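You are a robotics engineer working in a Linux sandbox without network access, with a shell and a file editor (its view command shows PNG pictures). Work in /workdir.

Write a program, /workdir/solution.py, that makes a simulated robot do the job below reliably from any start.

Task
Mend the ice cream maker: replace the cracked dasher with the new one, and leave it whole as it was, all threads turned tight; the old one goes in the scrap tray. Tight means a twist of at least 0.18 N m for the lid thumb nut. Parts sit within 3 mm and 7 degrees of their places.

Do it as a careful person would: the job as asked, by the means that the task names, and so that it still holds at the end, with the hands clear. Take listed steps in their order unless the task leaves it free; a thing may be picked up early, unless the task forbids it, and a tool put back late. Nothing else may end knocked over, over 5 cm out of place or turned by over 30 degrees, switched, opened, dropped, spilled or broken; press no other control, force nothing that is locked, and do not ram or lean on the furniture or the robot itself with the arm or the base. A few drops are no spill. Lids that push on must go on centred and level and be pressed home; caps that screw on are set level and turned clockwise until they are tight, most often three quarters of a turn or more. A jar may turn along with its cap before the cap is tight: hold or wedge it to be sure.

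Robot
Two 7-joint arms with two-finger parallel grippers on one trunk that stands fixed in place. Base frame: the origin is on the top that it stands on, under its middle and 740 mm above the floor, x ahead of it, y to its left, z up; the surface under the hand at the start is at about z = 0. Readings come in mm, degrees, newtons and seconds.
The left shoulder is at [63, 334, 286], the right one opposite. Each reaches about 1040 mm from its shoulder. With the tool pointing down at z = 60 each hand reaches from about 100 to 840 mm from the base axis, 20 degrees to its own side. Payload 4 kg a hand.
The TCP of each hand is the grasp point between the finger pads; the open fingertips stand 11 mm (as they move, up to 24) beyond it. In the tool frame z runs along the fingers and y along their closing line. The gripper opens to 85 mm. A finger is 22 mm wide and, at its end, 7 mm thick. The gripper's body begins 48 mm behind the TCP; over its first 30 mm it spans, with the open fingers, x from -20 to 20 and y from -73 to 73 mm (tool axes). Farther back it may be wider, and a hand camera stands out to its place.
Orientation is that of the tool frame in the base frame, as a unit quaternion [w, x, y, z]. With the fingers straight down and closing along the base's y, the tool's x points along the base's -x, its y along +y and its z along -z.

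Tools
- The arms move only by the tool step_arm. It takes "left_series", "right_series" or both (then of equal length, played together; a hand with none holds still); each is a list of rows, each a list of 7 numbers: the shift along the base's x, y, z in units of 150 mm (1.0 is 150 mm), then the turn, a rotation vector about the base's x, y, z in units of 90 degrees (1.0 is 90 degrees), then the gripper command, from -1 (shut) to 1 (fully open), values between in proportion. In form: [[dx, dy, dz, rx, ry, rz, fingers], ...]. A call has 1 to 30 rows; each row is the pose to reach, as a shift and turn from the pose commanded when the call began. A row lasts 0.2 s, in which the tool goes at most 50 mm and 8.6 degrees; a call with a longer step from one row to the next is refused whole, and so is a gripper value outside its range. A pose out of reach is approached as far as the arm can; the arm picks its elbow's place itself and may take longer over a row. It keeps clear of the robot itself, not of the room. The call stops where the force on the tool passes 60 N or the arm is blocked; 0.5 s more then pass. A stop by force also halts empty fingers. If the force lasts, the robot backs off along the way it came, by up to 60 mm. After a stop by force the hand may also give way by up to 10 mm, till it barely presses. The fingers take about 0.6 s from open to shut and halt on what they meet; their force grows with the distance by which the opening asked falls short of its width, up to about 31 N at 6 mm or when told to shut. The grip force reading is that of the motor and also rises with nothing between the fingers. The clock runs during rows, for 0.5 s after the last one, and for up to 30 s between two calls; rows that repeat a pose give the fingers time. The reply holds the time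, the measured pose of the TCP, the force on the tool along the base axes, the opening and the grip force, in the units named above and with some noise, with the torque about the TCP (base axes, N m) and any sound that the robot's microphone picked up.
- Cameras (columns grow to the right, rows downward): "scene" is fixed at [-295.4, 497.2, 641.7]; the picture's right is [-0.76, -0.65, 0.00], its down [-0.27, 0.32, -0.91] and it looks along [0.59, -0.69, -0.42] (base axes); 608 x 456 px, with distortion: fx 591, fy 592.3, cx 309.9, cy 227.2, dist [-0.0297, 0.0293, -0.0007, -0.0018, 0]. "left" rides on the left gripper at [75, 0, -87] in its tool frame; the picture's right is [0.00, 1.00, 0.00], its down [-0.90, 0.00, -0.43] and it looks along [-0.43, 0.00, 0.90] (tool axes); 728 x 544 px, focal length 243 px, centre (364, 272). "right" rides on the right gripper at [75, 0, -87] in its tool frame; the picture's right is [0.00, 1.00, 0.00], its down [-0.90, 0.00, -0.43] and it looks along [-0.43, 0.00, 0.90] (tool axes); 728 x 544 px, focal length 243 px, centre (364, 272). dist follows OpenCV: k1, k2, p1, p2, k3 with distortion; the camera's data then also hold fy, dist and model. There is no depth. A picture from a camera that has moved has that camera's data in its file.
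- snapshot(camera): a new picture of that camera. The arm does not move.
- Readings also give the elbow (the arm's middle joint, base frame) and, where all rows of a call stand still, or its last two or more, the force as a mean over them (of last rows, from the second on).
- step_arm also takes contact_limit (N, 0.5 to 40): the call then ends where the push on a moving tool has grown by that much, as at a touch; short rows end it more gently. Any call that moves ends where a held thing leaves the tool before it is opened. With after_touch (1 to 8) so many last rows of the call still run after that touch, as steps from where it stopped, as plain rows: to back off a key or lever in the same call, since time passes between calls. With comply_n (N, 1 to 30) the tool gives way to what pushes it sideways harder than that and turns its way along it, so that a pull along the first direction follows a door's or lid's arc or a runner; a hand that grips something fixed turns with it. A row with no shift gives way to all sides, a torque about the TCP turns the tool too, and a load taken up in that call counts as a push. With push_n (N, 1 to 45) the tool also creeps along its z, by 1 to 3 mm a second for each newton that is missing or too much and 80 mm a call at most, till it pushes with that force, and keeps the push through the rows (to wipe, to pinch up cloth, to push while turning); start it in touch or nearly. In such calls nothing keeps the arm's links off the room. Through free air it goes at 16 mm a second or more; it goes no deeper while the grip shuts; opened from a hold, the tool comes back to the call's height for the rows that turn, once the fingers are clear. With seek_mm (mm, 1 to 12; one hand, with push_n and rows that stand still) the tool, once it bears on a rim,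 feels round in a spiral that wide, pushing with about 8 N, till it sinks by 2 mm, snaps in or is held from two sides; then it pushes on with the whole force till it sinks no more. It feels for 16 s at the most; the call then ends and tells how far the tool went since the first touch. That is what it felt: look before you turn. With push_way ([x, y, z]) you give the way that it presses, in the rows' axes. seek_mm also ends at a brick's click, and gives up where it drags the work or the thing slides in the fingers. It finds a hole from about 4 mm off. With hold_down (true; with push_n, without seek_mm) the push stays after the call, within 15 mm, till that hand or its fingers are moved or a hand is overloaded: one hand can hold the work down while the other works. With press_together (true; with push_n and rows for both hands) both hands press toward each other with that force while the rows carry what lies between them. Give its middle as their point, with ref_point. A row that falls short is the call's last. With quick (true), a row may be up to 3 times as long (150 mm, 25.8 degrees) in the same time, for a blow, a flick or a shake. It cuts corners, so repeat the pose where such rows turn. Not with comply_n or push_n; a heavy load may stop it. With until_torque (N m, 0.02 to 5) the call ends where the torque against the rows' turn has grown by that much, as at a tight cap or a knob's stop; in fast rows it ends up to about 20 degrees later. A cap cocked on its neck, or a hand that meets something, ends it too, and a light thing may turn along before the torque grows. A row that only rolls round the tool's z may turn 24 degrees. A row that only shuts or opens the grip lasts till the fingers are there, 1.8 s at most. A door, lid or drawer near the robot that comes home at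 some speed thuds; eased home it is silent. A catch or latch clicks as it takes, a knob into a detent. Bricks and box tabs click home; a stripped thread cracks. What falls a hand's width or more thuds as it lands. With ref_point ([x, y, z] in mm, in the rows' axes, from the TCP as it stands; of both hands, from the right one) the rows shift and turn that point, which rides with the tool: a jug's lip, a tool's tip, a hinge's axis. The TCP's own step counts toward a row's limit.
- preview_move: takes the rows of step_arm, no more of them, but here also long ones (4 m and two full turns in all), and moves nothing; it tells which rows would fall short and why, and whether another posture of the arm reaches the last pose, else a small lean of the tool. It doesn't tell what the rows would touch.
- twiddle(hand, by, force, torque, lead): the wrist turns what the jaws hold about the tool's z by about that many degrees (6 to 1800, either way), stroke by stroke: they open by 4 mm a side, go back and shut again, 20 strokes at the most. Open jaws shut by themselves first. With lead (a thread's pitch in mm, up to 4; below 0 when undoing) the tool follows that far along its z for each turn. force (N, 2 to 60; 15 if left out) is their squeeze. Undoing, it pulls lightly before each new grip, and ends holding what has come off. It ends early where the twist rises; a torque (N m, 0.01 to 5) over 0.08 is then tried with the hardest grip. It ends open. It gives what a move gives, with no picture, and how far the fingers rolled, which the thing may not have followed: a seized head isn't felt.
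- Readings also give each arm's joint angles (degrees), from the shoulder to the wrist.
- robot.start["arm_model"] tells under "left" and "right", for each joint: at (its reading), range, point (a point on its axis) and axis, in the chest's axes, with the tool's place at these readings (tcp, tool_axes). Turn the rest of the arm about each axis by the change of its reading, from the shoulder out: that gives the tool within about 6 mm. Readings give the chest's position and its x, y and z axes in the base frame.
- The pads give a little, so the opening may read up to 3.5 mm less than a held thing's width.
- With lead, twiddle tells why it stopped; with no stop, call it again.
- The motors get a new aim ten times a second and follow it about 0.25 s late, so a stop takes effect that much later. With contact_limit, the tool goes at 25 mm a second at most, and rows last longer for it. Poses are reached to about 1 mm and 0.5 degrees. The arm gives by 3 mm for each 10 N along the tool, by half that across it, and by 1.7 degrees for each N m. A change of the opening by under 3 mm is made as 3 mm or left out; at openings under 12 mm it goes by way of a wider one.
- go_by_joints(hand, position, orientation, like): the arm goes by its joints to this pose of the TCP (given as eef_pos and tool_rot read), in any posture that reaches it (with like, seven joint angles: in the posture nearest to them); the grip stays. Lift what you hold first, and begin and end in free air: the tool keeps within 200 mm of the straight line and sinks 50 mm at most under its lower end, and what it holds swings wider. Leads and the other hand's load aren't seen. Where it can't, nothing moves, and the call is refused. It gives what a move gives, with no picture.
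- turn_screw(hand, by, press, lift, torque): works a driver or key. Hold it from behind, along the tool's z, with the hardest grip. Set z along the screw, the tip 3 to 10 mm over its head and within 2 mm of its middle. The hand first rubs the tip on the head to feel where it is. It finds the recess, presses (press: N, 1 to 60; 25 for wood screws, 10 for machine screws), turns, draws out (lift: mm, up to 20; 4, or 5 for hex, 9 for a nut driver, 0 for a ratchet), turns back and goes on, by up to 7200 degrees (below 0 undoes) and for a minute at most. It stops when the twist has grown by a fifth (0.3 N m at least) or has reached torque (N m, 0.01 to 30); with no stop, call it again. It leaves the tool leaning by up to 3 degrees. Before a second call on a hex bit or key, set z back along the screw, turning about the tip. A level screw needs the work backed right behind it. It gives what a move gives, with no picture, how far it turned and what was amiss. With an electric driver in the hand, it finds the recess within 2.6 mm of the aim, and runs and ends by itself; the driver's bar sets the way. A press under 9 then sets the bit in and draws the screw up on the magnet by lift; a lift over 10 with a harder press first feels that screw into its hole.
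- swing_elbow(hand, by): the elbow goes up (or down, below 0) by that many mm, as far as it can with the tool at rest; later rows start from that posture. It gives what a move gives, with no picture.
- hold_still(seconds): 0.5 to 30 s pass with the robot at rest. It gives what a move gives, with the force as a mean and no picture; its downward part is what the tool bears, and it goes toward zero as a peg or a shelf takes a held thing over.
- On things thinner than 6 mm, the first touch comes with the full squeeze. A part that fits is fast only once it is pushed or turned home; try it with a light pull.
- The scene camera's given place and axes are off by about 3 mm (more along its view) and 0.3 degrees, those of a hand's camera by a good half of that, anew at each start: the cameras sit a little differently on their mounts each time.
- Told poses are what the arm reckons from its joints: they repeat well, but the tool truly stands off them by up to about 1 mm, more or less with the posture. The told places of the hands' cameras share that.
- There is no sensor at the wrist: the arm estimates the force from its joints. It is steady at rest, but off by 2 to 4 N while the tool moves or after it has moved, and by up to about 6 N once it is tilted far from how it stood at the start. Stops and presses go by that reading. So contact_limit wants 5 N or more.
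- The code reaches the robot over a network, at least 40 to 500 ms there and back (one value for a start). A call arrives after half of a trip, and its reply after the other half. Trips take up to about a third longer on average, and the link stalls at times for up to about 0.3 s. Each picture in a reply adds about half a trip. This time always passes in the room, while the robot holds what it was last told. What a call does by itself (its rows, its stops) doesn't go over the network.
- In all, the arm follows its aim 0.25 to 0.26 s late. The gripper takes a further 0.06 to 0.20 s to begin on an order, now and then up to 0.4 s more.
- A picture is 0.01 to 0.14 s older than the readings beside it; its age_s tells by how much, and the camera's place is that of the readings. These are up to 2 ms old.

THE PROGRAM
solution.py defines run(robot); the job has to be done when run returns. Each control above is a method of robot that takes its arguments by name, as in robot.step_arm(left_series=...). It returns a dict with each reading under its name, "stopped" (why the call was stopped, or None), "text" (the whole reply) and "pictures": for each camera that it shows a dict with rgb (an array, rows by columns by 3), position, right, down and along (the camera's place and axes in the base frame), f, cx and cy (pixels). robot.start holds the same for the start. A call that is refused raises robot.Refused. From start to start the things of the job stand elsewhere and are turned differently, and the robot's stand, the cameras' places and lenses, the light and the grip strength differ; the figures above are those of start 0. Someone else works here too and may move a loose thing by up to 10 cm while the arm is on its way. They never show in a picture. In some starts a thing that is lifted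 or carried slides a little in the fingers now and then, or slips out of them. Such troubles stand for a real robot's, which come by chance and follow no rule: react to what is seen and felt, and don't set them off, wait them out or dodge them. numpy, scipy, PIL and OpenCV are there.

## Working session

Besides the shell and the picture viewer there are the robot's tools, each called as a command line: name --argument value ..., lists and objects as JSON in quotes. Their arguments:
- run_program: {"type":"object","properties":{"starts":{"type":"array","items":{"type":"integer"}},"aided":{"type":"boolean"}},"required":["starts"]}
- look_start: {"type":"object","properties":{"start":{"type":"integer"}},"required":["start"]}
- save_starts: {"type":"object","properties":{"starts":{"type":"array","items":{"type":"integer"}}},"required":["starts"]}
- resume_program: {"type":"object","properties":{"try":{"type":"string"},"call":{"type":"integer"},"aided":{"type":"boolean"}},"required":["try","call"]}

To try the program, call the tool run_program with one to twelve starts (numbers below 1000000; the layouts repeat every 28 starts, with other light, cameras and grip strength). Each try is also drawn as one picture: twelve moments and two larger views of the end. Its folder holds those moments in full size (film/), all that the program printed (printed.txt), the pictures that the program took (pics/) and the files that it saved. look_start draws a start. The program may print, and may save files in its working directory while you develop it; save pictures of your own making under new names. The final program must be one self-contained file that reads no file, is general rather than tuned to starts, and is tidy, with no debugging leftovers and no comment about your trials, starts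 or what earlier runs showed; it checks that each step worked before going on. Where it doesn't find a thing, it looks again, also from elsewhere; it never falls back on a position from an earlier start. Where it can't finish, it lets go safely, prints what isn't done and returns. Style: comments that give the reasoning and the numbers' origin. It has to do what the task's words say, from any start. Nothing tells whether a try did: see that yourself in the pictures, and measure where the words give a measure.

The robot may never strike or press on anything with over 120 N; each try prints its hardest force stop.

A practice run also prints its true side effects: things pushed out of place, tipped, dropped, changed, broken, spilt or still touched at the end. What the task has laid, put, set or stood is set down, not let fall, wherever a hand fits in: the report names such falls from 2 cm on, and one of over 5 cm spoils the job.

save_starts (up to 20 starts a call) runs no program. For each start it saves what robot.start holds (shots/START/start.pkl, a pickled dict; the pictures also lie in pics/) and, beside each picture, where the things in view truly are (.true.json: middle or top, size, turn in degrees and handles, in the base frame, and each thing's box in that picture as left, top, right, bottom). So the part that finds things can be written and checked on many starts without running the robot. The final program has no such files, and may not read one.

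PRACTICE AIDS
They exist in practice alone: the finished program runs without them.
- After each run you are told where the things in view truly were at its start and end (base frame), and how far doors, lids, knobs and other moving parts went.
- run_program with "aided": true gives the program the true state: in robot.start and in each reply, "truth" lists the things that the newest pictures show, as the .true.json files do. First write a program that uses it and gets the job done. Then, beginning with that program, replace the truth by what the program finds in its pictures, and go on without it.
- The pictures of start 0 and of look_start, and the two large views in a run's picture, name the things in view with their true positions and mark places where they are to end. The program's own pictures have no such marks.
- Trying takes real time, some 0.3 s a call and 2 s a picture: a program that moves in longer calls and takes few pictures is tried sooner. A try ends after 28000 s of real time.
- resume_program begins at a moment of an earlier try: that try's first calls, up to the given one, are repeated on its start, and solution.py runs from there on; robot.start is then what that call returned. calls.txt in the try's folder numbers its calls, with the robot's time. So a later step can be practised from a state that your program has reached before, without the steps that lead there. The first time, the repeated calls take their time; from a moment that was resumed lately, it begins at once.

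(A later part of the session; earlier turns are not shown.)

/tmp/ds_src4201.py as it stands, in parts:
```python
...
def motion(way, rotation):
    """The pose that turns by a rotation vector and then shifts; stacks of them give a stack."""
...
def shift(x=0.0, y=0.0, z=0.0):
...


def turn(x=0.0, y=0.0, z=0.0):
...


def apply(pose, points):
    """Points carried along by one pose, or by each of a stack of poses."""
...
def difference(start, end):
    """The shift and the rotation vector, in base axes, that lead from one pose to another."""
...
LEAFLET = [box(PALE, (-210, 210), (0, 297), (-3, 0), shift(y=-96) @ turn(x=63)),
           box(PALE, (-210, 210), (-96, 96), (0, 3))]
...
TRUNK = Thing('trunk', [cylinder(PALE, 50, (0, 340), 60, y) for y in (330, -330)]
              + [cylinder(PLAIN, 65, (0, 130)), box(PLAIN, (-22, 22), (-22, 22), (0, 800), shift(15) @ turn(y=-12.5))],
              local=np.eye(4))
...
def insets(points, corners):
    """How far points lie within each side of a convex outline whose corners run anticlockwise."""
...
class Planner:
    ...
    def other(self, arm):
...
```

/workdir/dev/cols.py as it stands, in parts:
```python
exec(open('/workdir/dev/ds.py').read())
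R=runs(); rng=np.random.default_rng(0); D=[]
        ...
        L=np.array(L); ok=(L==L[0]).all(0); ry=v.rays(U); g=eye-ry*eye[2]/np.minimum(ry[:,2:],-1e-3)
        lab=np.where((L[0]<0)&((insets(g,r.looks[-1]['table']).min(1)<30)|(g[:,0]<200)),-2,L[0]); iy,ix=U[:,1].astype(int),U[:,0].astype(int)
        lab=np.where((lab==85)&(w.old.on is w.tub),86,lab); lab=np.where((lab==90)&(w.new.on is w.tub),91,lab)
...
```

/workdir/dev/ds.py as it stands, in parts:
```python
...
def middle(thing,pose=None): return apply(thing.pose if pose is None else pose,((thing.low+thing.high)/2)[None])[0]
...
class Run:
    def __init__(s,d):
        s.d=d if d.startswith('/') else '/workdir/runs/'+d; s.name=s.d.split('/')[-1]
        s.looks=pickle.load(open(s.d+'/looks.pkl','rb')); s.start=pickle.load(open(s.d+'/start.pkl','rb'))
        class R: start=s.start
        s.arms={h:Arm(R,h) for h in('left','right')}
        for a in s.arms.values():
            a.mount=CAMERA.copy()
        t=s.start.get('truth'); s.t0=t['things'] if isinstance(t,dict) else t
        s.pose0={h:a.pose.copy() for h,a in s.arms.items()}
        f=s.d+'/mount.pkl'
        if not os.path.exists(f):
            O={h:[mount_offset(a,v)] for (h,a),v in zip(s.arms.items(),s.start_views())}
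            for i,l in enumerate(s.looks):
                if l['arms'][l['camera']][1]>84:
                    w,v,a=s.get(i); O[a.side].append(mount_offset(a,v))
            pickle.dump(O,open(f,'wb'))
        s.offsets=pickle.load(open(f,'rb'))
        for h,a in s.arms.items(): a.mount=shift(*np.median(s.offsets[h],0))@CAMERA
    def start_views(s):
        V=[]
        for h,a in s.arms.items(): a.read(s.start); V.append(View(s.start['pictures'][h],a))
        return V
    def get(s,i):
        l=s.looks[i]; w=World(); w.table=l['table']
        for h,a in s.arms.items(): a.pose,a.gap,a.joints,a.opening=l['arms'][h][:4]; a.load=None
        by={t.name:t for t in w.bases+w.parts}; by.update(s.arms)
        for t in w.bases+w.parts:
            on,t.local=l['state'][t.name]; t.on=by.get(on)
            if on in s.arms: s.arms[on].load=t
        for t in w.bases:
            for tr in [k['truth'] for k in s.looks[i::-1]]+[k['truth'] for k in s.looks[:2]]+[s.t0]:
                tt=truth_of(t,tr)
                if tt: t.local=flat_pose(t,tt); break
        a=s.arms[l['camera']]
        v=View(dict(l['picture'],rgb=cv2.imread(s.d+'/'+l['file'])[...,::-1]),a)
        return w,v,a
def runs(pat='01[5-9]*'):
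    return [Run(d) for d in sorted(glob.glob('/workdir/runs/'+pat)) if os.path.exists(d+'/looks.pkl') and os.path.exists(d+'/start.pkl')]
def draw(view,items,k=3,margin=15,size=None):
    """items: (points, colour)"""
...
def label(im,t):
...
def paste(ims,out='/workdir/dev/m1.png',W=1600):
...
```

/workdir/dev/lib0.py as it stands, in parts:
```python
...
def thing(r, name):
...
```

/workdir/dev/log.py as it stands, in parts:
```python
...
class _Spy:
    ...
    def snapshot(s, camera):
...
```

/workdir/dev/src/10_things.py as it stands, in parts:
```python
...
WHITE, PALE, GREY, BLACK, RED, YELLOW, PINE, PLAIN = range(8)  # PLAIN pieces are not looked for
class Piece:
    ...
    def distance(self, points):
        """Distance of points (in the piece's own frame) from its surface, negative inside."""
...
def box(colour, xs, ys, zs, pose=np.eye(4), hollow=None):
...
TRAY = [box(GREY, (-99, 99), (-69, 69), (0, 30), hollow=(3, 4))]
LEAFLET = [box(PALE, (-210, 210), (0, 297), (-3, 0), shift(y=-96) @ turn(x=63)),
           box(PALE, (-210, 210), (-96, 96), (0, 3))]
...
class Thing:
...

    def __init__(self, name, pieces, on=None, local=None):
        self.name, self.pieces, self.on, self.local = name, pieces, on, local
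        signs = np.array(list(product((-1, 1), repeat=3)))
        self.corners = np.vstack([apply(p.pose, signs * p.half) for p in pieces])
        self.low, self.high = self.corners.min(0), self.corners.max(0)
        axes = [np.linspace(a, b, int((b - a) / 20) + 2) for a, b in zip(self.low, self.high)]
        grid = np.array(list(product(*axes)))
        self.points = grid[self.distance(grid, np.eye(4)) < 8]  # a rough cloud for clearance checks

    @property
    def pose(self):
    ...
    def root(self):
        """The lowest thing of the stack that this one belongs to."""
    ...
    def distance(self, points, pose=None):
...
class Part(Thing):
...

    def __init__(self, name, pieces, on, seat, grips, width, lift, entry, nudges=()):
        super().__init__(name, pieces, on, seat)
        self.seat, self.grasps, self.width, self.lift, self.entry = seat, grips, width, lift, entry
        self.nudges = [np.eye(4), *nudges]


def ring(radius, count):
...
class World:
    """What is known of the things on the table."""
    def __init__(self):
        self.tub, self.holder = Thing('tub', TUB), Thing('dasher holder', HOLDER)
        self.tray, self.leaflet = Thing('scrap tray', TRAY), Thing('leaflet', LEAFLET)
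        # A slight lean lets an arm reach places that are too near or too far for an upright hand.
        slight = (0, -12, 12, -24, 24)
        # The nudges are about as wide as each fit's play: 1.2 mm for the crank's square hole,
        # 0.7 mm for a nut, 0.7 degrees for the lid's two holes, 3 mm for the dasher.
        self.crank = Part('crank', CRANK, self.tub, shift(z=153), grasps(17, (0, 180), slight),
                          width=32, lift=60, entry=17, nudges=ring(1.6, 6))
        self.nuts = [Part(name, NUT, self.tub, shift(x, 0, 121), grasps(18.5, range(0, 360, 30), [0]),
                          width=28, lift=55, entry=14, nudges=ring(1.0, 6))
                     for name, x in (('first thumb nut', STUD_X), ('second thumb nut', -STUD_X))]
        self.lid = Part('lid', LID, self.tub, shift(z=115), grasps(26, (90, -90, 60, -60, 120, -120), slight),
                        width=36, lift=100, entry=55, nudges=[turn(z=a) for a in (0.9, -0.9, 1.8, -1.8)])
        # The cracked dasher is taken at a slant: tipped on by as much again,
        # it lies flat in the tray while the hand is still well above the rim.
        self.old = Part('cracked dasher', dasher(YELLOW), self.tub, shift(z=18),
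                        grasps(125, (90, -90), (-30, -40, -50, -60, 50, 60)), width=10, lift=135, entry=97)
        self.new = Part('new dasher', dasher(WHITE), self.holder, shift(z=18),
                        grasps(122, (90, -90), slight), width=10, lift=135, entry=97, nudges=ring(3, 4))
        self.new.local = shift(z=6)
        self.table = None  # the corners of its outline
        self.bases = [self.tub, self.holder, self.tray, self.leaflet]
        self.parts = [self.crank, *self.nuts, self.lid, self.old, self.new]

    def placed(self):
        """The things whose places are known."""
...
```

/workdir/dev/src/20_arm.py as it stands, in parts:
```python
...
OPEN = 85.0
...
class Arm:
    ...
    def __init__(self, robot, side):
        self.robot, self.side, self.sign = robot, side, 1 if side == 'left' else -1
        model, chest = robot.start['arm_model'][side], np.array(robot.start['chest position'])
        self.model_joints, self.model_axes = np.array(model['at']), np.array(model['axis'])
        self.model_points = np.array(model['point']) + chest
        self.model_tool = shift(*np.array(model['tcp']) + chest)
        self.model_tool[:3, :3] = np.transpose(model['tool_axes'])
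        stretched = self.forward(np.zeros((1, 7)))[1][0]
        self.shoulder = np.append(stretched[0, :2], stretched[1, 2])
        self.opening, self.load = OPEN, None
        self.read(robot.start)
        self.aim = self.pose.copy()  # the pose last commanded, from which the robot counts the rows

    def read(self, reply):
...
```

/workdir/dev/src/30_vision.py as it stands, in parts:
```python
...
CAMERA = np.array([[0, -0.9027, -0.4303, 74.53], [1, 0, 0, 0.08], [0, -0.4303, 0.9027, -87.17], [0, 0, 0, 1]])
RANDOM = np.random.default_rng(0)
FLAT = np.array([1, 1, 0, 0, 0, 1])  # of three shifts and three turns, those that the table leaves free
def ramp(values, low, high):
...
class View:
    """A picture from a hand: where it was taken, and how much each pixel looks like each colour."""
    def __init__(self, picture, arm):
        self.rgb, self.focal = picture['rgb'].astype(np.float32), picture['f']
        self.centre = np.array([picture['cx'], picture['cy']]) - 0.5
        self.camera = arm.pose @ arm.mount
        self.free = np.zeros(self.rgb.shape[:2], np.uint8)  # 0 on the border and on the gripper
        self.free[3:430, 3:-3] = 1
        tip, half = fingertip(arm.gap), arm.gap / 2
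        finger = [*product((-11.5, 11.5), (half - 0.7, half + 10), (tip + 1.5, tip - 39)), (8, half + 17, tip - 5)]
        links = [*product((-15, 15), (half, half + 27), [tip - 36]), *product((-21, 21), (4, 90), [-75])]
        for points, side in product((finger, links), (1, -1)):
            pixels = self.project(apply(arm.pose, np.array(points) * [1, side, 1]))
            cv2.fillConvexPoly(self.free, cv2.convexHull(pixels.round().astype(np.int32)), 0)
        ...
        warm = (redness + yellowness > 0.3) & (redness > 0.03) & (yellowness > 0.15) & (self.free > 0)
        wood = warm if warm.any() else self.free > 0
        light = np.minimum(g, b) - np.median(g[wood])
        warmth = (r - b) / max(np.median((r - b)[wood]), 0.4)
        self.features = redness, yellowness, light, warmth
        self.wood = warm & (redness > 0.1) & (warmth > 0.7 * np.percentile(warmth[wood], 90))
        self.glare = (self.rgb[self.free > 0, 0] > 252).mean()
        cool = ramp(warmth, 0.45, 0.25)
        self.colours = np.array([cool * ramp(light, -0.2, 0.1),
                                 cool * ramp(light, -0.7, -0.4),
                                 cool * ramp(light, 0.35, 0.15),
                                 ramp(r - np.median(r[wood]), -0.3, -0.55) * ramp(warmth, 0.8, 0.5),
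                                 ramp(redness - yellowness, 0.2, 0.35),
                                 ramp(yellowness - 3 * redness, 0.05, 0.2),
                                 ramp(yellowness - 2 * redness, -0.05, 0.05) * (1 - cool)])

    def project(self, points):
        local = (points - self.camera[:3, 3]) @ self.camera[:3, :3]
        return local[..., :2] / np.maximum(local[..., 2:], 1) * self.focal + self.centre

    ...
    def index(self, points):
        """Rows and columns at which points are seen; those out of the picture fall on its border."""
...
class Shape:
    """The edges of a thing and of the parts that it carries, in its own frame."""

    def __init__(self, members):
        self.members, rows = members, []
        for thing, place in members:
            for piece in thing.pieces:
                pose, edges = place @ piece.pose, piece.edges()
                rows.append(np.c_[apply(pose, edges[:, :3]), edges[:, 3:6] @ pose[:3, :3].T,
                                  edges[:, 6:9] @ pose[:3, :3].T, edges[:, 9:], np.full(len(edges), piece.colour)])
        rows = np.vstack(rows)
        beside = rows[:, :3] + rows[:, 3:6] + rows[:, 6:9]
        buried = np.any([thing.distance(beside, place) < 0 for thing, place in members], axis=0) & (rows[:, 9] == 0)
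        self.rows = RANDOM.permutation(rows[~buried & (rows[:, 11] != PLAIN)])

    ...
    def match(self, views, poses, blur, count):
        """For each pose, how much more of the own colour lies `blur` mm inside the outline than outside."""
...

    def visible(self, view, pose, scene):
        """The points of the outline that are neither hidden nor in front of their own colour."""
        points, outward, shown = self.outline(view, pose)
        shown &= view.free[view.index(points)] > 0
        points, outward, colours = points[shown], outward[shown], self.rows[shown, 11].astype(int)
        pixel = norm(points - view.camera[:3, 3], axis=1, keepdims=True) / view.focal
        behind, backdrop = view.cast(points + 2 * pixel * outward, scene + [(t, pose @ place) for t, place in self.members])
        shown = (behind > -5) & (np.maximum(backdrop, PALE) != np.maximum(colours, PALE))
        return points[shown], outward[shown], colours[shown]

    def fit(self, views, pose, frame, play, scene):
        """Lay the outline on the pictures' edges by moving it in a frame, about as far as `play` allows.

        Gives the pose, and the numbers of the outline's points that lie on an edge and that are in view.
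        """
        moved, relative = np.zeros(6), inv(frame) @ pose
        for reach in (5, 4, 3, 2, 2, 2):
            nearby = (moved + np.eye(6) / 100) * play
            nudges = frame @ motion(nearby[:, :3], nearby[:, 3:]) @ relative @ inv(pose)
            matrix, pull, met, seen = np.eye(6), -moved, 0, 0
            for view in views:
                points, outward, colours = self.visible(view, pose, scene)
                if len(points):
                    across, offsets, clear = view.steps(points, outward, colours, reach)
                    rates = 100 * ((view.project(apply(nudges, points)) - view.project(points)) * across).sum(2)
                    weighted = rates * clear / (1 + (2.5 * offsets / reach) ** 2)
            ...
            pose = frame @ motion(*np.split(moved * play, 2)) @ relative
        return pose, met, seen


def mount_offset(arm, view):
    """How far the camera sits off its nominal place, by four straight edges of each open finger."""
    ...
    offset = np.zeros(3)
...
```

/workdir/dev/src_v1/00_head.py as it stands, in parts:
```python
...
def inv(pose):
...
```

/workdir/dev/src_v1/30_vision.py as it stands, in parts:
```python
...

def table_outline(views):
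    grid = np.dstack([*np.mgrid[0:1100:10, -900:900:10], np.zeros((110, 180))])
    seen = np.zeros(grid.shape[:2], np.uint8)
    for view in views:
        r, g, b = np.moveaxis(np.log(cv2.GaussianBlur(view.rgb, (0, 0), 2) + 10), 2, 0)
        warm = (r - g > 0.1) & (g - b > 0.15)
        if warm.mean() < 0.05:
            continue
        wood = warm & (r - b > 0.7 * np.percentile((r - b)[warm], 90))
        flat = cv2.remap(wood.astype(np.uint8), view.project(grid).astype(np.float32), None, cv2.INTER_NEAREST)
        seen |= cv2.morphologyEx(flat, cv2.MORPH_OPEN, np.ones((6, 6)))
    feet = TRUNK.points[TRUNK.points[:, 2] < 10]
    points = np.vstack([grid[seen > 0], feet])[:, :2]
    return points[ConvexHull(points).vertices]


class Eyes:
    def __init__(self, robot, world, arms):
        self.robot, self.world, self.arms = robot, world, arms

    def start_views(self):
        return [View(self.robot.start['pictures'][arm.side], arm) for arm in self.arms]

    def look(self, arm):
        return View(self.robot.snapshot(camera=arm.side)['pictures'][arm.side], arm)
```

```bash
cd /workdir/dev; sed -i "s/r.looks\[-1\]\['table'\])/r.looks[-1]['table'][:,:2])/" cols.py; sed -i "s/w.table=l\['table'\]/w.table=s.looks[-1]['table'][:,:2]/" ds.py; time python3 cols.py
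```

```text
normal 
off       8  44562 r[-0.09  0.26  0.41] y[-0.02  0.35  0.58] l[-0.9  -0.38  0.4 ] w[-0.15  0.95  1.46] [14 16  9  3  0  6  2]
table     9  55080 r[0.17 0.28 0.41] y[0.18 0.38 0.58] l[-0.93 -0.42 -0.04] w[0.58 1.01 1.42] [0 0 0 0 0 0 1]
tub       1  20844 r[-0.37 -0.16  0.07] y[-0.05  0.02  0.38] l[-1.11  0.21  0.64] w[-0.61 -0.21  0.68] [69 85 52 31  0 72  5]
tub       7    139 r[-0.07 -0.    0.02] y[-0.06 -0.    0.06] l[-0.03  0.38  0.72] w[-0.26 -0.01  0.09] [ 96 100  21   1   0  13   0]
dasher ho 6  27155 r[0.05 0.1  0.29] y[0.15 0.28 0.53] l[-0.75  0.02  0.25] w[0.35 0.6  1.23] [ 4  4  2  0  0  1 80]
scrap tra 2  39754 r[-0.13 -0.05  0.07] y[-0.12 -0.05  0.27] l[-0.93 -0.19  0.16] w[-0.41 -0.15  0.58] [24 83 95 66  0 46  3]
leaflet   1  17658 r[-0.34  0.01  0.26] y[-0.01  0.05  0.14] l[-0.97  0.21  0.44] w[-0.35  0.08  0.52] [78 92 56 13  2 23  0]
crank     0   8765 r[-0.04  0.01  1.05] y[-0.1   0.01  0.07] l[-0.73  0.45  0.6 ] w[-0.1   0.03  1.57] [90 92  9  0  6  2  0]
crank     4  35318 r[0.51 1.   1.41] y[-0.17 -0.08  0.01] l[-1.29 -0.63 -0.09] w[0.73 1.39 2.04] [ 0  0  0  0 99  0  0]
first thu 3  28612 r[-0.1  -0.02  0.2 ] y[-0.1  -0.02  0.14] l[-1.68 -0.61 -0.03] w[-0.35 -0.07  0.48] [ 4 42 93 91  0 26  0]
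second th 3  31108 r[-0.11 -0.02  0.19] y[-0.11 -0.03  0.13] l[-1.67 -0.63 -0.08] w[-0.36 -0.06  0.47] [ 2 39 94 94  0 25  0]
lid       1  70322 r[-0.11 -0.03  0.02] y[-0.05  0.    0.04] l[0.26 0.42 0.57] w[-0.28 -0.05  0.07] [99 99  4  0  0 37  0]
cracked d 5   5354 r[-0.08  0.05  0.13] y[-0.06  0.48  0.69] l[-1.13 -0.08  0.13] w[-0.24  0.73  1.06] [ 2  9 11  9  0 93 88]
cracked d 6   2149 r[0.   0.08 0.17] y[0.1  0.64 0.82] l[-1.85 -0.57  0.04] w[0.21 1.11 1.55] [ 0  0  3  5  0 92 95]
new dashe 0   8966 r[-0.05  0.01  0.09] y[-0.02  0.02  0.08] l[0.13 0.41 0.58] w[-0.12  0.04  0.21] [98 99  9  0  0  6  0]
new dashe 1   1082 r[-0.08  0.    0.02] y[-0.05  0.01  0.04] l[-0.36  0.38  0.59] w[-0.25  0.03  0.08] [89 99 31  7  0 15  0]
glare ['017_start22']
off       8   1011 r[-0.    0.01  0.34] y[-0.    0.36  0.58] l[-0.91 -0.28  0.14] w[-0.    0.73  1.51] [29 32 33  2  0 43 54]
table     9    964 r[-0.    0.1   0.36] y[0.08 0.39 0.53] l[-0.85 -0.31  0.06] w[0.15 0.85 1.29] [ 7 10 10  0  0 42 52]
tub       1    139 r[-0.15 -0.    0.  ] y[-0.    0.    0.02] l[0.11 0.14 0.29] w[-0.27 -0.    0.02] [ 99 100  84   0   0  21   0]
dasher ho 6    361 r[-0.   0.   0.1] y[-0.    0.01  0.48] l[-0.44  0.13  0.15] w[-0.    0.02  1.08] [72 78 77  0  0 27 20]
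scrap tra 2    670 r[-0.09 -0.07  0.  ] y[-0.05 -0.03  0.  ] l[-0.71  0.05  0.2 ] w[-0.28 -0.17  0.  ] [61 90 97 23  0 61  0]
leaflet   1    531 r[-0.37 -0.    0.05] y[-0.    0.    0.16] l[-0.56  0.13  0.29] w[-0.46  0.    0.32] [76 94 90 14  1 17  1]
crank     0     87 r[-0.    0.    0.02] y[-0.  0.  0.] l[0.1  0.13 0.14] w[-0.    0.    0.04] [99 99 99  0  0  0  0]
crank     4    428 r[0.46 0.64 1.4 ] y[-0.15 -0.08  0.06] l[-1.59 -0.52 -0.32] w[0.81 1.05 2.68] [ 0  0  0  0 99  0  0]
first thu 3    572 r[-0.08 -0.06  0.12] y[-0.04 -0.02  0.09] l[-2.02 -0.42 -0.09] w[-0.18 -0.15  0.35] [ 8 59 96 68  0 57  0]
second th 3    924 r[-0.07 -0.04  0.2 ] y[-0.04 -0.01  0.2 ] l[-1.86 -0.54 -0.09] w[-0.19 -0.07  0.74] [ 2 47 86 85  0 40  0]
lid       1   2071 r[-0.  0.  0.] y[-0.  0.  0.] l[0.13 0.13 0.34] w[-0.  0.  0.] [99 99 95  0  0  0  0]
new dashe 0    204 r[-0.  0.  0.] y[-0.    0.    0.05] l[0.08 0.15 0.15] w[-0.   0.   0.1] [98 99 98  0  0  0  0]
real	0m29.388s
user	0m29.078s
sys	0m0.496s
```

```bash
cd /workdir/dev; python3 - <<'E'
s=open('src/30_vision.py').read()
a=s.index("        self.colours = np.array(["); b=s.index("    def project")
s=s[:a]+'''        self.colours = np.array([cool * ramp(light, -0.2, 0.1) * ramp(redness, -0.16, -0.08),
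                                 cool * ramp(light, -0.7, -0.4),
                                 cool * ramp(light, 0.35, 0.15) * ramp(redness, -0.22, -0.14),
                                 ramp(light, 0.05, -0.2) * ramp(warmth, 0.65, 0.4) * ramp(redness, -0.2, -0.12),
                                 ramp(redness - yellowness, 0.2, 0.4),
                                 ramp(yellowness - 2 * np.abs(redness), 0.13, 0.25),
                                 ramp(yellowness - 2 * redness, -0.07, 0.03) * (1 - cool)])

'''+s[b:]
s=s.replace("def mount_offset(arm, view):","def mount_offset(view):")
s=s.replace("self.camera = arm.pose @ arm.mount","self.camera = arm.pose @ CAMERA")
s+='''

def table_outline(views):
    """The corners of the wooden top, as far as it has been seen."""
    grid = np.dstack([*np.mgrid[0:1100:10, -900:900:10], np.zeros((110, 180))])
    seen = np.zeros(grid.shape[:2], np.uint8)
    for view in views:
        flat = cv2.remap(view.wood.astype(np.uint8), view.project(grid).astype(np.float32), None, cv2.INTER_NEAREST)
        seen |= cv2.morphologyEx(flat, cv2.MORPH_OPEN, np.ones((6, 6)))
    feet = TRUNK.points[TRUNK.points[:, 2] < 10]
    points = np.vstack([grid[seen > 0], feet])[:, :2]
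    return points[ConvexHull(points).vertices]


class Eyes:
    """Takes the pictures and keeps the things' poses in step with them."""

    def __init__(self, robot, world):
        self.robot, self.world, self.offsets = robot, world, {'left': [], 'right': []}

    def look(self, arm, reply=None):
        view = View((reply or self.robot.snapshot(camera=arm.side))['pictures'][arm.side], arm)
        offsets = self.offsets[arm.side]
        if arm.gap > OPEN - 0.7 or not offsets:
            offsets.append(mount_offset(view))
        view.camera = arm.pose @ shift(*np.median(offsets, axis=0)) @ CAMERA
        arm.glare = max(arm.glare, view.glare)
        return view

    def shape(self, thing):
        """The shape of a thing with all that it carries, and the other things that may hide it."""
        world = self.world
        carried = [part for part in world.parts if part.on is thing
                   and (thing is world.holder or thing is world.tub and part not in (world.old, world.new))]
        scene = [(other, other.pose) for other in world.placed() + [TRUNK]
                 if other is not thing and other not in carried and not other.root.lost]
        return Shape([(thing, np.eye(4))] + [(part, part.local) for part in carried], scene)

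    def guesses(self, thing, shape, views, askew):
        """Random poses that each lay a point of the thing's edges on the rim of a patch of its colour."""
        colour, sights, count = thing.pieces[0].colour, [], 30000
        for view in views:
            patches = (view.colours[colour] > 0.5).astype(np.uint8)
            rays = view.rays(np.argwhere((patches - cv2.erode(patches, None)) & view.free)[:, ::-1])
            sights.append(np.c_[np.tile(view.camera[:3, 3], (len(rays), 1)), rays][rays[:, 2] < -0.1])
        if not sum(map(len, sights)):
            return np.zeros((0, 4, 4))
        eyes, rays = np.split(RANDOM.choice(np.vstack(sights), count), 2, axis=1)
        poses = turn(z=RANDOM.uniform(0, 360, count)) @ RANDOM.choice(thing.stances, count)
        if askew:  # caught on something, at most on top of the tub
            poses = shift(z=150 * RANDOM.random(count) ** 2) @ turn(*RANDOM.normal(0, 15, (2, count))) @ poses
        points = apply(poses, RANDOM.choice(shape.rows[shape.rows[:, 11] == colour, None, :3], count))[:, 0]
        poses = shift(*(eyes + rays * (points - eyes)[:, 2:] / rays[:, 2:] - points).T) @ poses
        return poses[insets(apply(poses, thing.middle[None])[:, 0], self.world.table).min(1) > -50][:12000]

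    @staticmethod
    def climb(thing, shape, views, poses, play):
        """Better the poses by random steps that grow smaller, going on with ever fewer of them."""
        scale = play * np.repeat([1, 115 / norm(thing.high - thing.low)], 3)  # a turn moves the rim as far as a shift
        poses = poses[np.argsort(-shape.match(views, poses, 7, 60))[:800]]
        poses = poses[shape.overlap(poses) < 8]
        for keep, mm in ((160, 7), (80, 5), (40, 4), (24, 3), (16, 2), (12, 1.5), (10, 1)):
            if not len(poses):
                break
            poses = poses[:keep, None]
            steps = RANDOM.normal(0, mm, (len(poses), 6 + 600 // keep, 6)) * scale
            steps[:, 0] = 0
            pivots = shift(*np.moveaxis(apply(poses, thing.middle[None])[..., 0, :], -1, 0))
            poses = pivots @ motion(steps[..., :3], steps[..., 3:]) @ inv(pivots) @ poses
            scores = shape.match(views, poses.reshape(-1, 4, 4), 1.5 + mm / 1.5, int(80 + 300 / mm)).reshape(len(poses), -1)
            poses = poses[np.arange(len(poses)), scores.argmax(1)][np.argsort(-scores.max(1))]
        return poses

    def find(self, thing, views):
        """Search the pictures for a thing: lying flat in one of its stances or, if it is a part, askew."""
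        shape, found = self.shape(thing), []
        for askew in (False, True)[:1 + isinstance(thing, Part)]:
            play = np.ones(6) if askew else FLAT
            for pose in self.climb(thing, shape, views, self.guesses(thing, shape, views, askew), play)[:6]:
                pose, share = shape.fit(views, pose, shift(*apply(pose, thing.middle[None])[0]), 5 * play)
                if shape.overlap(pose[None])[0] < 3:
                    found.append((share - 0.08 * askew, pose))
        self.found = found
        share, pose = max(found, key=lambda entry: entry[0], default=(0, None))
        return share, pose
'''
s=s.replace('''    def __init__(self, members):
        self.members, rows = members, []''','''    def __init__(self, members, scene):
        self.members, self.scene, rows = members, scene, []''')
s=s.replace("def visible(self, view, pose, scene):","def visible(self, view, pose):").replace("outward, scene + [(t","outward, self.scene + [(t")
s=s.replace("frame, play, scene):","frame, play):").replace("self.visible(view, pose, scene)","self.visible(view, pose)")
s=s.replace("return pose, met, seen","self.counts = met, seen\n        return pose, met / (seen + 5)")
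s=s.replace("and the numbers of the outline's points that lie on an edge and that are in view.","and the share of the outline in view that lies on an edge.")
s=s.replace('''    def visible(self''','''    def overlap(self, poses):
        """How deep the thing would stick in others at each pose."""
        points = apply(poses, np.vstack([self.rows[:40, :3], [piece.pose[:3, 3] for piece in self.members[0][0].pieces]]))
        return -np.min([thing.distance(points, pose).min(1) for thing, pose in self.scene], axis=0)

    def visible(self''')
open('src/30_vision.py','w').write(s)

s=open('src/10_things.py').read()
s=s.replace('''        self.name, self.pieces, self.on, self.local = name, pieces, on, local
''','''        self.name, self.pieces, self.on, self.local = name, pieces, on, local
        self.lost = local is None  # it has to be looked for; a pose that it has is only where it was last
''')
s=s.replace('''self.corners.max(0)
''','''self.corners.max(0)
        self.middle = (self.low + self.high) / 2
        edges = np.vstack([apply(p.pose, p.edges()[:, :3]) for p in pieces])
        tips = [turn(*tip) for tip in ((0, 0), *tips)]
        self.stances = np.array([shift(z=-apply(tip, edges)[:, 2].min().round(1)) @ tip for tip in tips])
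''')
s=s.replace("def __init__(self, name, pieces, on=None, local=None):","def __init__(self, name, pieces, on=None, local=None, tips=()):")
s=s.replace("entry, nudges=()):\n        super().__init__(name, pieces, on, seat)","entry, nudges=(), tips=()):\n        super().__init__(name, pieces, on, seat, tips)")
s=s.replace("nudges=ring(1.6, 6))","nudges=ring(1.6, 6),\n                          tips=[(0, -90), (0, 18), (0, -159), (90, 0), (-90, 0)])")
s=s.replace("nudges=ring(1.0, 6))","nudges=ring(1.0, 6), tips=[(0, 90), (0, 180)])")
s=s.replace("width=10, lift=135, entry=97)","width=10, lift=135, entry=97, tips=[(90, 0)])")
s=s.replace("nudges=ring(3, 4))","nudges=ring(3, 4), tips=[(90, 0)])")
s=s.replace("box(PALE, (-210, 210), (0, 297), (-3, 0), shift(y=-96)","box(PALE, (-210, 210), (0, 297), (0, 2), shift(y=-95)")
open('src/10_things.py','w').write(s)
s=open('src/20_arm.py').read()
s=s.replace("self.opening, self.load = OPEN, None","self.opening, self.load, self.glare = OPEN, None, 0.0")
open('src/20_arm.py','w').write(s)
s=open('ds.py').read()
s=s.replace("mount_offset(a,v)","mount_offset(v)")
s=s.replace("V.append(View(s.start['pictures'][h],a))","V.append(View(s.start['pictures'][h],a)); V[-1].camera=a.pose@a.mount")
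s=s.replace("        return w,v,a","        v.camera=a.pose@a.mount\n        for t in w.bases+w.parts: t.lost=t.local is None\n        return w,v,a")
open('ds.py','w').write(s)
E
cat > tfind.py <<'E'
exec(open('/workdir/dev/ds.py').read())
k=int(sys.argv[1])
for r in runs(sys.argv[2] if len(sys.argv)>2 else '01[5-9]*')[k::2]:
    V=r.start_views()+[r.get(i)[1] for i in (0,1)]; T=r.get(1)[0]; w=World(); w.table=table_outline(V); E=Eyes(None,w); o=[]; t0=time.time()
    for t,tt in zip(w.bases,T.bases):
        sh,p=E.find(t,V)
        if p is None: o.append('NONE'); continue
        t.local=p; t.lost=False; d=difference(tt.pose,p)
        rival=max([s for s,q in E.found if norm((q-p)[:3,3])>20],default=0)
        o.append('%s %.2f/%.2f (%4.1f %4.1f %4.1f)'%(t.name[-4:],sh,rival,*d[0][:2],d[1][2] if t in(w.tub,w.leaflet) else (d[1][2]+90)%180-90))
    print('%-11s'%r.name,*o,'%.0fs'%(time.time()-t0),flush=True)
E
cat > two.sh <<'E'
export OMP_NUM_THREADS=1 OPENBLAS_NUM_THREADS=1; f=$1; shift
python3 $f 0 "$@" > /tmp/a.txt 2>&1 & python3 $f 1 "$@" > /tmp/b.txt 2>&1; wait; cat /tmp/a.txt /tmp/b.txt
E
bash two.sh tfind.py
```

```text
015_start28 tub 0.80/0.00 ( 0.3 -0.3  0.1) lder 0.90/0.00 (-0.9 -0.5 -0.3) tray 0.73/0.00 (-0.1  0.3  0.1) flet 0.88/0.66 (-0.9  0.4  0.4) 8s
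016_start35 tub 0.78/0.00 ( 0.2  0.1 -0.0) lder 0.83/0.00 (-0.4  0.2  0.1) tray 0.77/0.00 ( 0.3  0.5  0.2) flet 0.64/0.40 (-0.6 -1.5  0.1) 8s
Traceback (most recent call last):
  File "/workdir/dev/tfind.py", line 8, in <module>
    t.local=p; t.lost=False; d=difference(tt.pose,p)
                               ~~~~~~~~~~^^^^^^^^^^^
  File "/tmp/ds_src4242.py", line 64, in difference
    rotation = Rotation.from_matrix(end[:3, :3] @ start[:3, :3].T)
                                                  ~~~~~^^^^^^^^
TypeError: 'NoneType' object is not subscriptable
016_start31 tub 0.80/0.00 ( 0.0  0.6  0.1) lder 0.76/0.00 ( 0.4  0.4  0.1) tray 0.79/0.00 (-0.4  0.0 -0.3) flet 0.87/0.66 ( 0.3  0.2  0.1) 8s
017_start1  tub 0.77/0.00 ( 0.8 -0.4  0.0) lder 0.83/0.00 ( 0.9 -0.6 -0.3) tray 0.61/0.00 ( 1.7 -1.0  0.1) flet 0.85/0.48 ( 1.6  0.2 -0.1) 8s
017_start11 tub 0.76/0.00 ( 0.8 -0.4 -0.1) lder 0.79/0.00 ( 0.3 -0.6 -0.2) tray 0.82/0.00 ( 0.1 -0.5 -1.0) flet 0.91/0.68 ( 2.0 -0.5  0.5) 7s
017_start4  tub 0.73/0.00 (-2.1 -0.2 -0.2) lder 0.56/0.00 ( 2.0  1.5 -0.1) tray 0.90/0.40 (-1.9  1.6 -0.3) flet 0.48/0.42 ( 2.0  1.4 -179.0) 8s
019_start11 tub 0.76/0.00 ( 0.7 -0.6 -0.2) lder 0.79/0.00 ( 0.2 -0.6 -0.2) tray 0.82/0.00 ( 0.1 -0.7 -1.0) flet 0.67/0.57 ( 2.8 29.2  0.5) 7s
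019_start13 tub 0.82/0.00 (-0.4  0.3 -0.3) lder 0.85/0.00 ( 0.0 -0.5 -0.0) tray 0.75/0.00 (-1.2  1.1  0.4) flet 0.91/0.64 ( 0.1 -0.3  0.1) 7s
019_start15 tub 0.81/0.00 (-1.2 -0.8  0.1) lder 0.69/0.00 (-0.8 -0.6 -0.6) tray 0.66/0.00 (-0.6 -0.3 -0.2) flet 0.49/0.44 (-3.8 12.2 -0.1) 7s
019_start3  tub 0.81/0.00 ( 0.3 -0.4  0.2) lder 0.74/0.00 ( 0.3 -0.7 -0.2) tray 0.85/0.00 ( 0.4 -0.4  0.2) flet 0.83/0.53 ( 0.9 -0.4  0.2) 7s
019_start5  tub 0.66/0.00 ( 0.6 -0.6  0.3) lder 0.70/0.00 ( 0.6 -0.5 -0.1) tray 0.83/0.00 (-2.0 -0.5 -0.2) flet 0.64/0.43 ( 1.4 -0.8  0.4) 7s
019_start8  tub 0.79/0.00 ( 0.8 -0.2  0.0) lder 0.76/0.00 ( 0.3 -0.8 -0.5) tray 0.84/0.00 ( 0.8 -0.5 -0.5) flet 0.55/0.53 ( 4.3 -39.2 -0.3) 7s
```

```bash
cd /workdir/dev; cat >> ds.py <<'E'
def overlay(S,v,pose,**k):
    p,o,c=S.visible(v,pose)
    if len(p)<2: return None
    a,off,cl=v.steps(p,o,c,2); ok=(abs(off)<1.5)&(cl>.25)
    return label(draw(v,[(p[ok],(0,255,0)),(p[~ok],(255,0,255))],**k),'%d/%d'%(ok.sum(),len(ok)))
E
cat > t1.py <<'E'
exec(open('/workdir/dev/ds.py').read())
ims=[]
for n in('019_start4','019_start8','019_start15'):
    r=Run(n); V=r.start_views()+[r.get(i)[1] for i in (0,1)]; w=r.get(2)[0]; S=Eyes(None,w).shape(w.leaflet)
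    ims+=[x for x in [overlay(S,v,w.leaflet.pose,k=1,margin=40) for v in V] if x is not None]
    if n[-1]=='4':
        S=Eyes(None,w).shape(w.holder); ims+=[x for x in [overlay(S,v,w.holder.pose,k=2.5,margin=10) for v in V] if x is not None]
paste(ims,W=1560)
E
python3 t1.py
```

```text
(no output)
```

View /workdir/dev/m1.png

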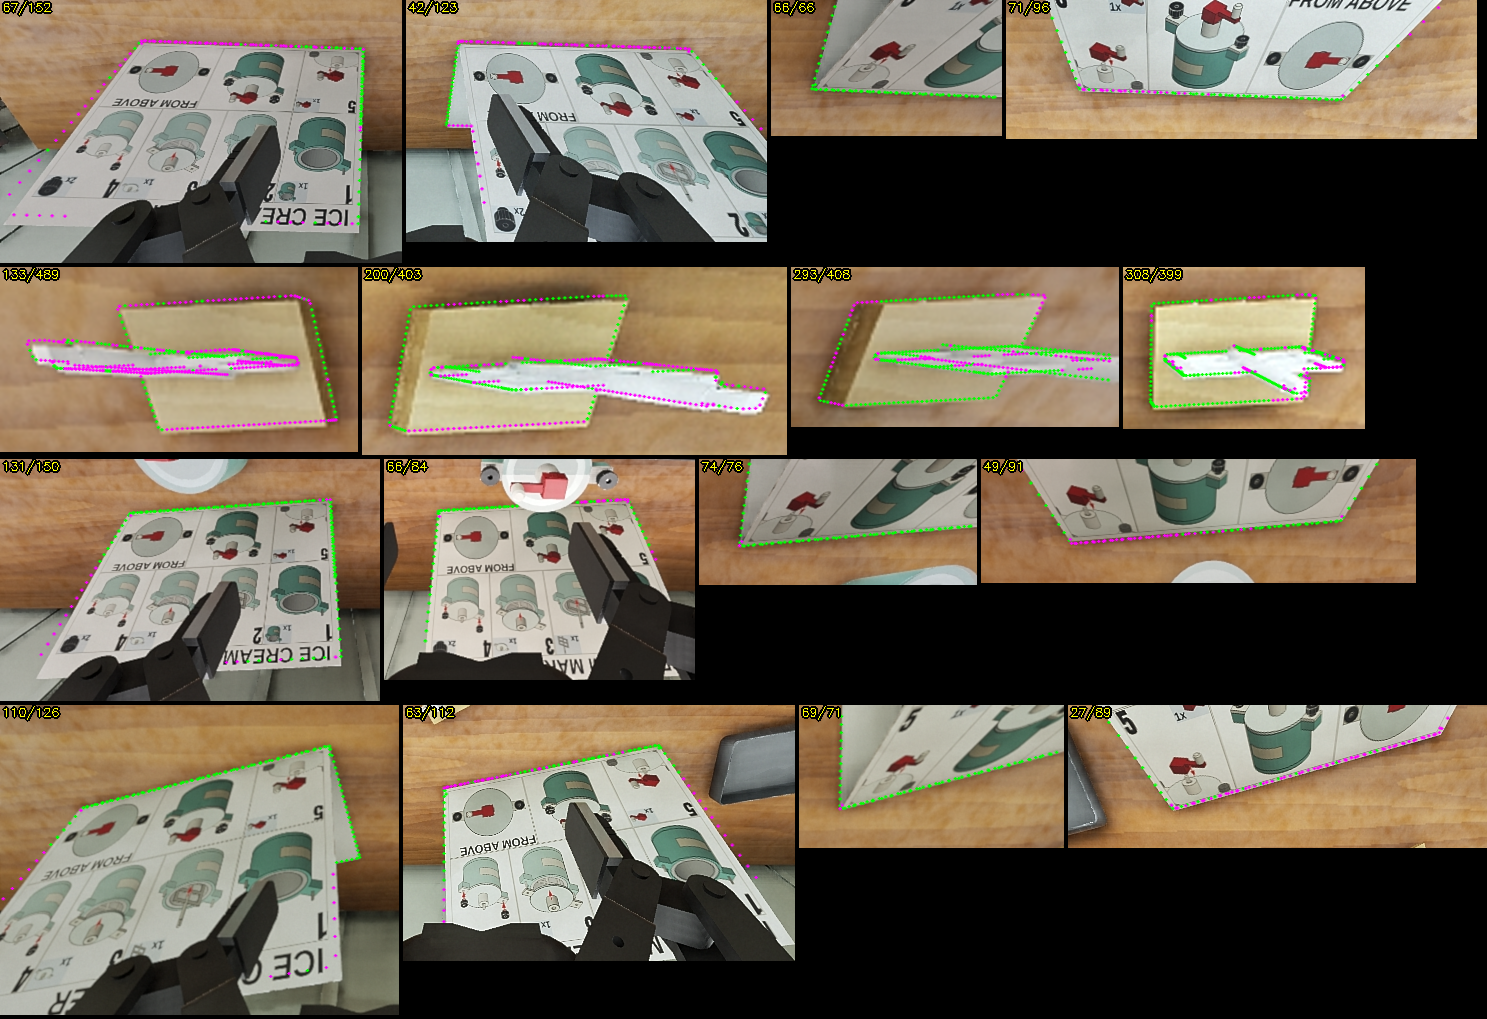

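```bash
cd /workdir/dev; cat > t1.py <<'E'
exec(open('/workdir/dev/ds.py').read())
D=[]
for n in('019_start4','019_start8','019_start15','019_start5','019_start13'):
    r=Run(n); D.append((r.start_views()+[r.get(i)[1] for i in (0,1)],r.get(2)[0]))
for ang in(53,54,55,56,57,58):
    o=[]
    for V,w in D:
        w.leaflet.pieces=[box(PALE,(-210,210),(0,264/np.sin(np.radians(ang))),(0,2),shift(y=-95)@turn(x=ang)),LEAFLET[1]]
        S=Eyes(None,w).shape(w.leaflet); o.append(S.fit(V,w.leaflet.pose,w.leaflet.pose,FLAT*3)[1])
    print(ang,np.array(o))
E
python3 t1.py
```

```text
53 [0.52 0.73 0.63 0.52 0.86]
54 [0.52 0.72 0.63 0.53 0.86]
55 [0.52 0.73 0.64 0.53 0.86]
56 [0.51 0.73 0.65 0.52 0.86]
57 [0.52 0.73 0.66 0.53 0.87]
58 [0.54 0.76 0.69 0.55 0.88]
```

```bash
cd /workdir/dev; cat > t1.py <<'E'
exec(open('/workdir/dev/ds.py').read())
D=[]
for n in('019_start4','019_start8','019_start15','019_start5','019_start13','019_start6'):
    r=Run(n); w=r.get(2)[0]
    for v in r.start_views():
        g=np.hypot(*np.gradient(cv2.GaussianBlur(v.rgb[...,2],(0,0),1.5))); D.append((v,g/(g+4)*v.free,w.leaflet.pose))
def sc(P): return sum(g[v.index(apply(T,P))].sum() for v,g,T in D)
print([(a,int(sc(apply(shift(y=-96,z=2)@turn(x=a),np.array([(x,y,0) for x in(-210,210) for y in range(100,300,4)],float))))) for a in range(52,66)])
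for a in (58,60): print([(L,int(sc(apply(shift(y=-96,z=2)@turn(x=a),np.array([(x,L,0) for x in range(-210,210,4)],float))))) for L in range(294,330,3)])
E
python3 t1.py
```

```text
[(52, 400), (53, 421), (54, 446), (55, 462), (56, 474), (57, 501), (58, 526), (59, 564), (60, 652), (61, 679), (62, 602), (63, 520), (64, 467), (65, 439)]
[(294, 123), (297, 82), (300, 95), (303, 136), (306, 75), (309, 42), (312, 40), (315, 33), (318, 33), (321, 27), (324, 27), (327, 26)]
[(294, 125), (297, 111), (300, 66), (303, 141), (306, 94), (309, 46), (312, 40), (315, 34), (318, 32), (321, 26), (324, 25), (327, 25)]
```

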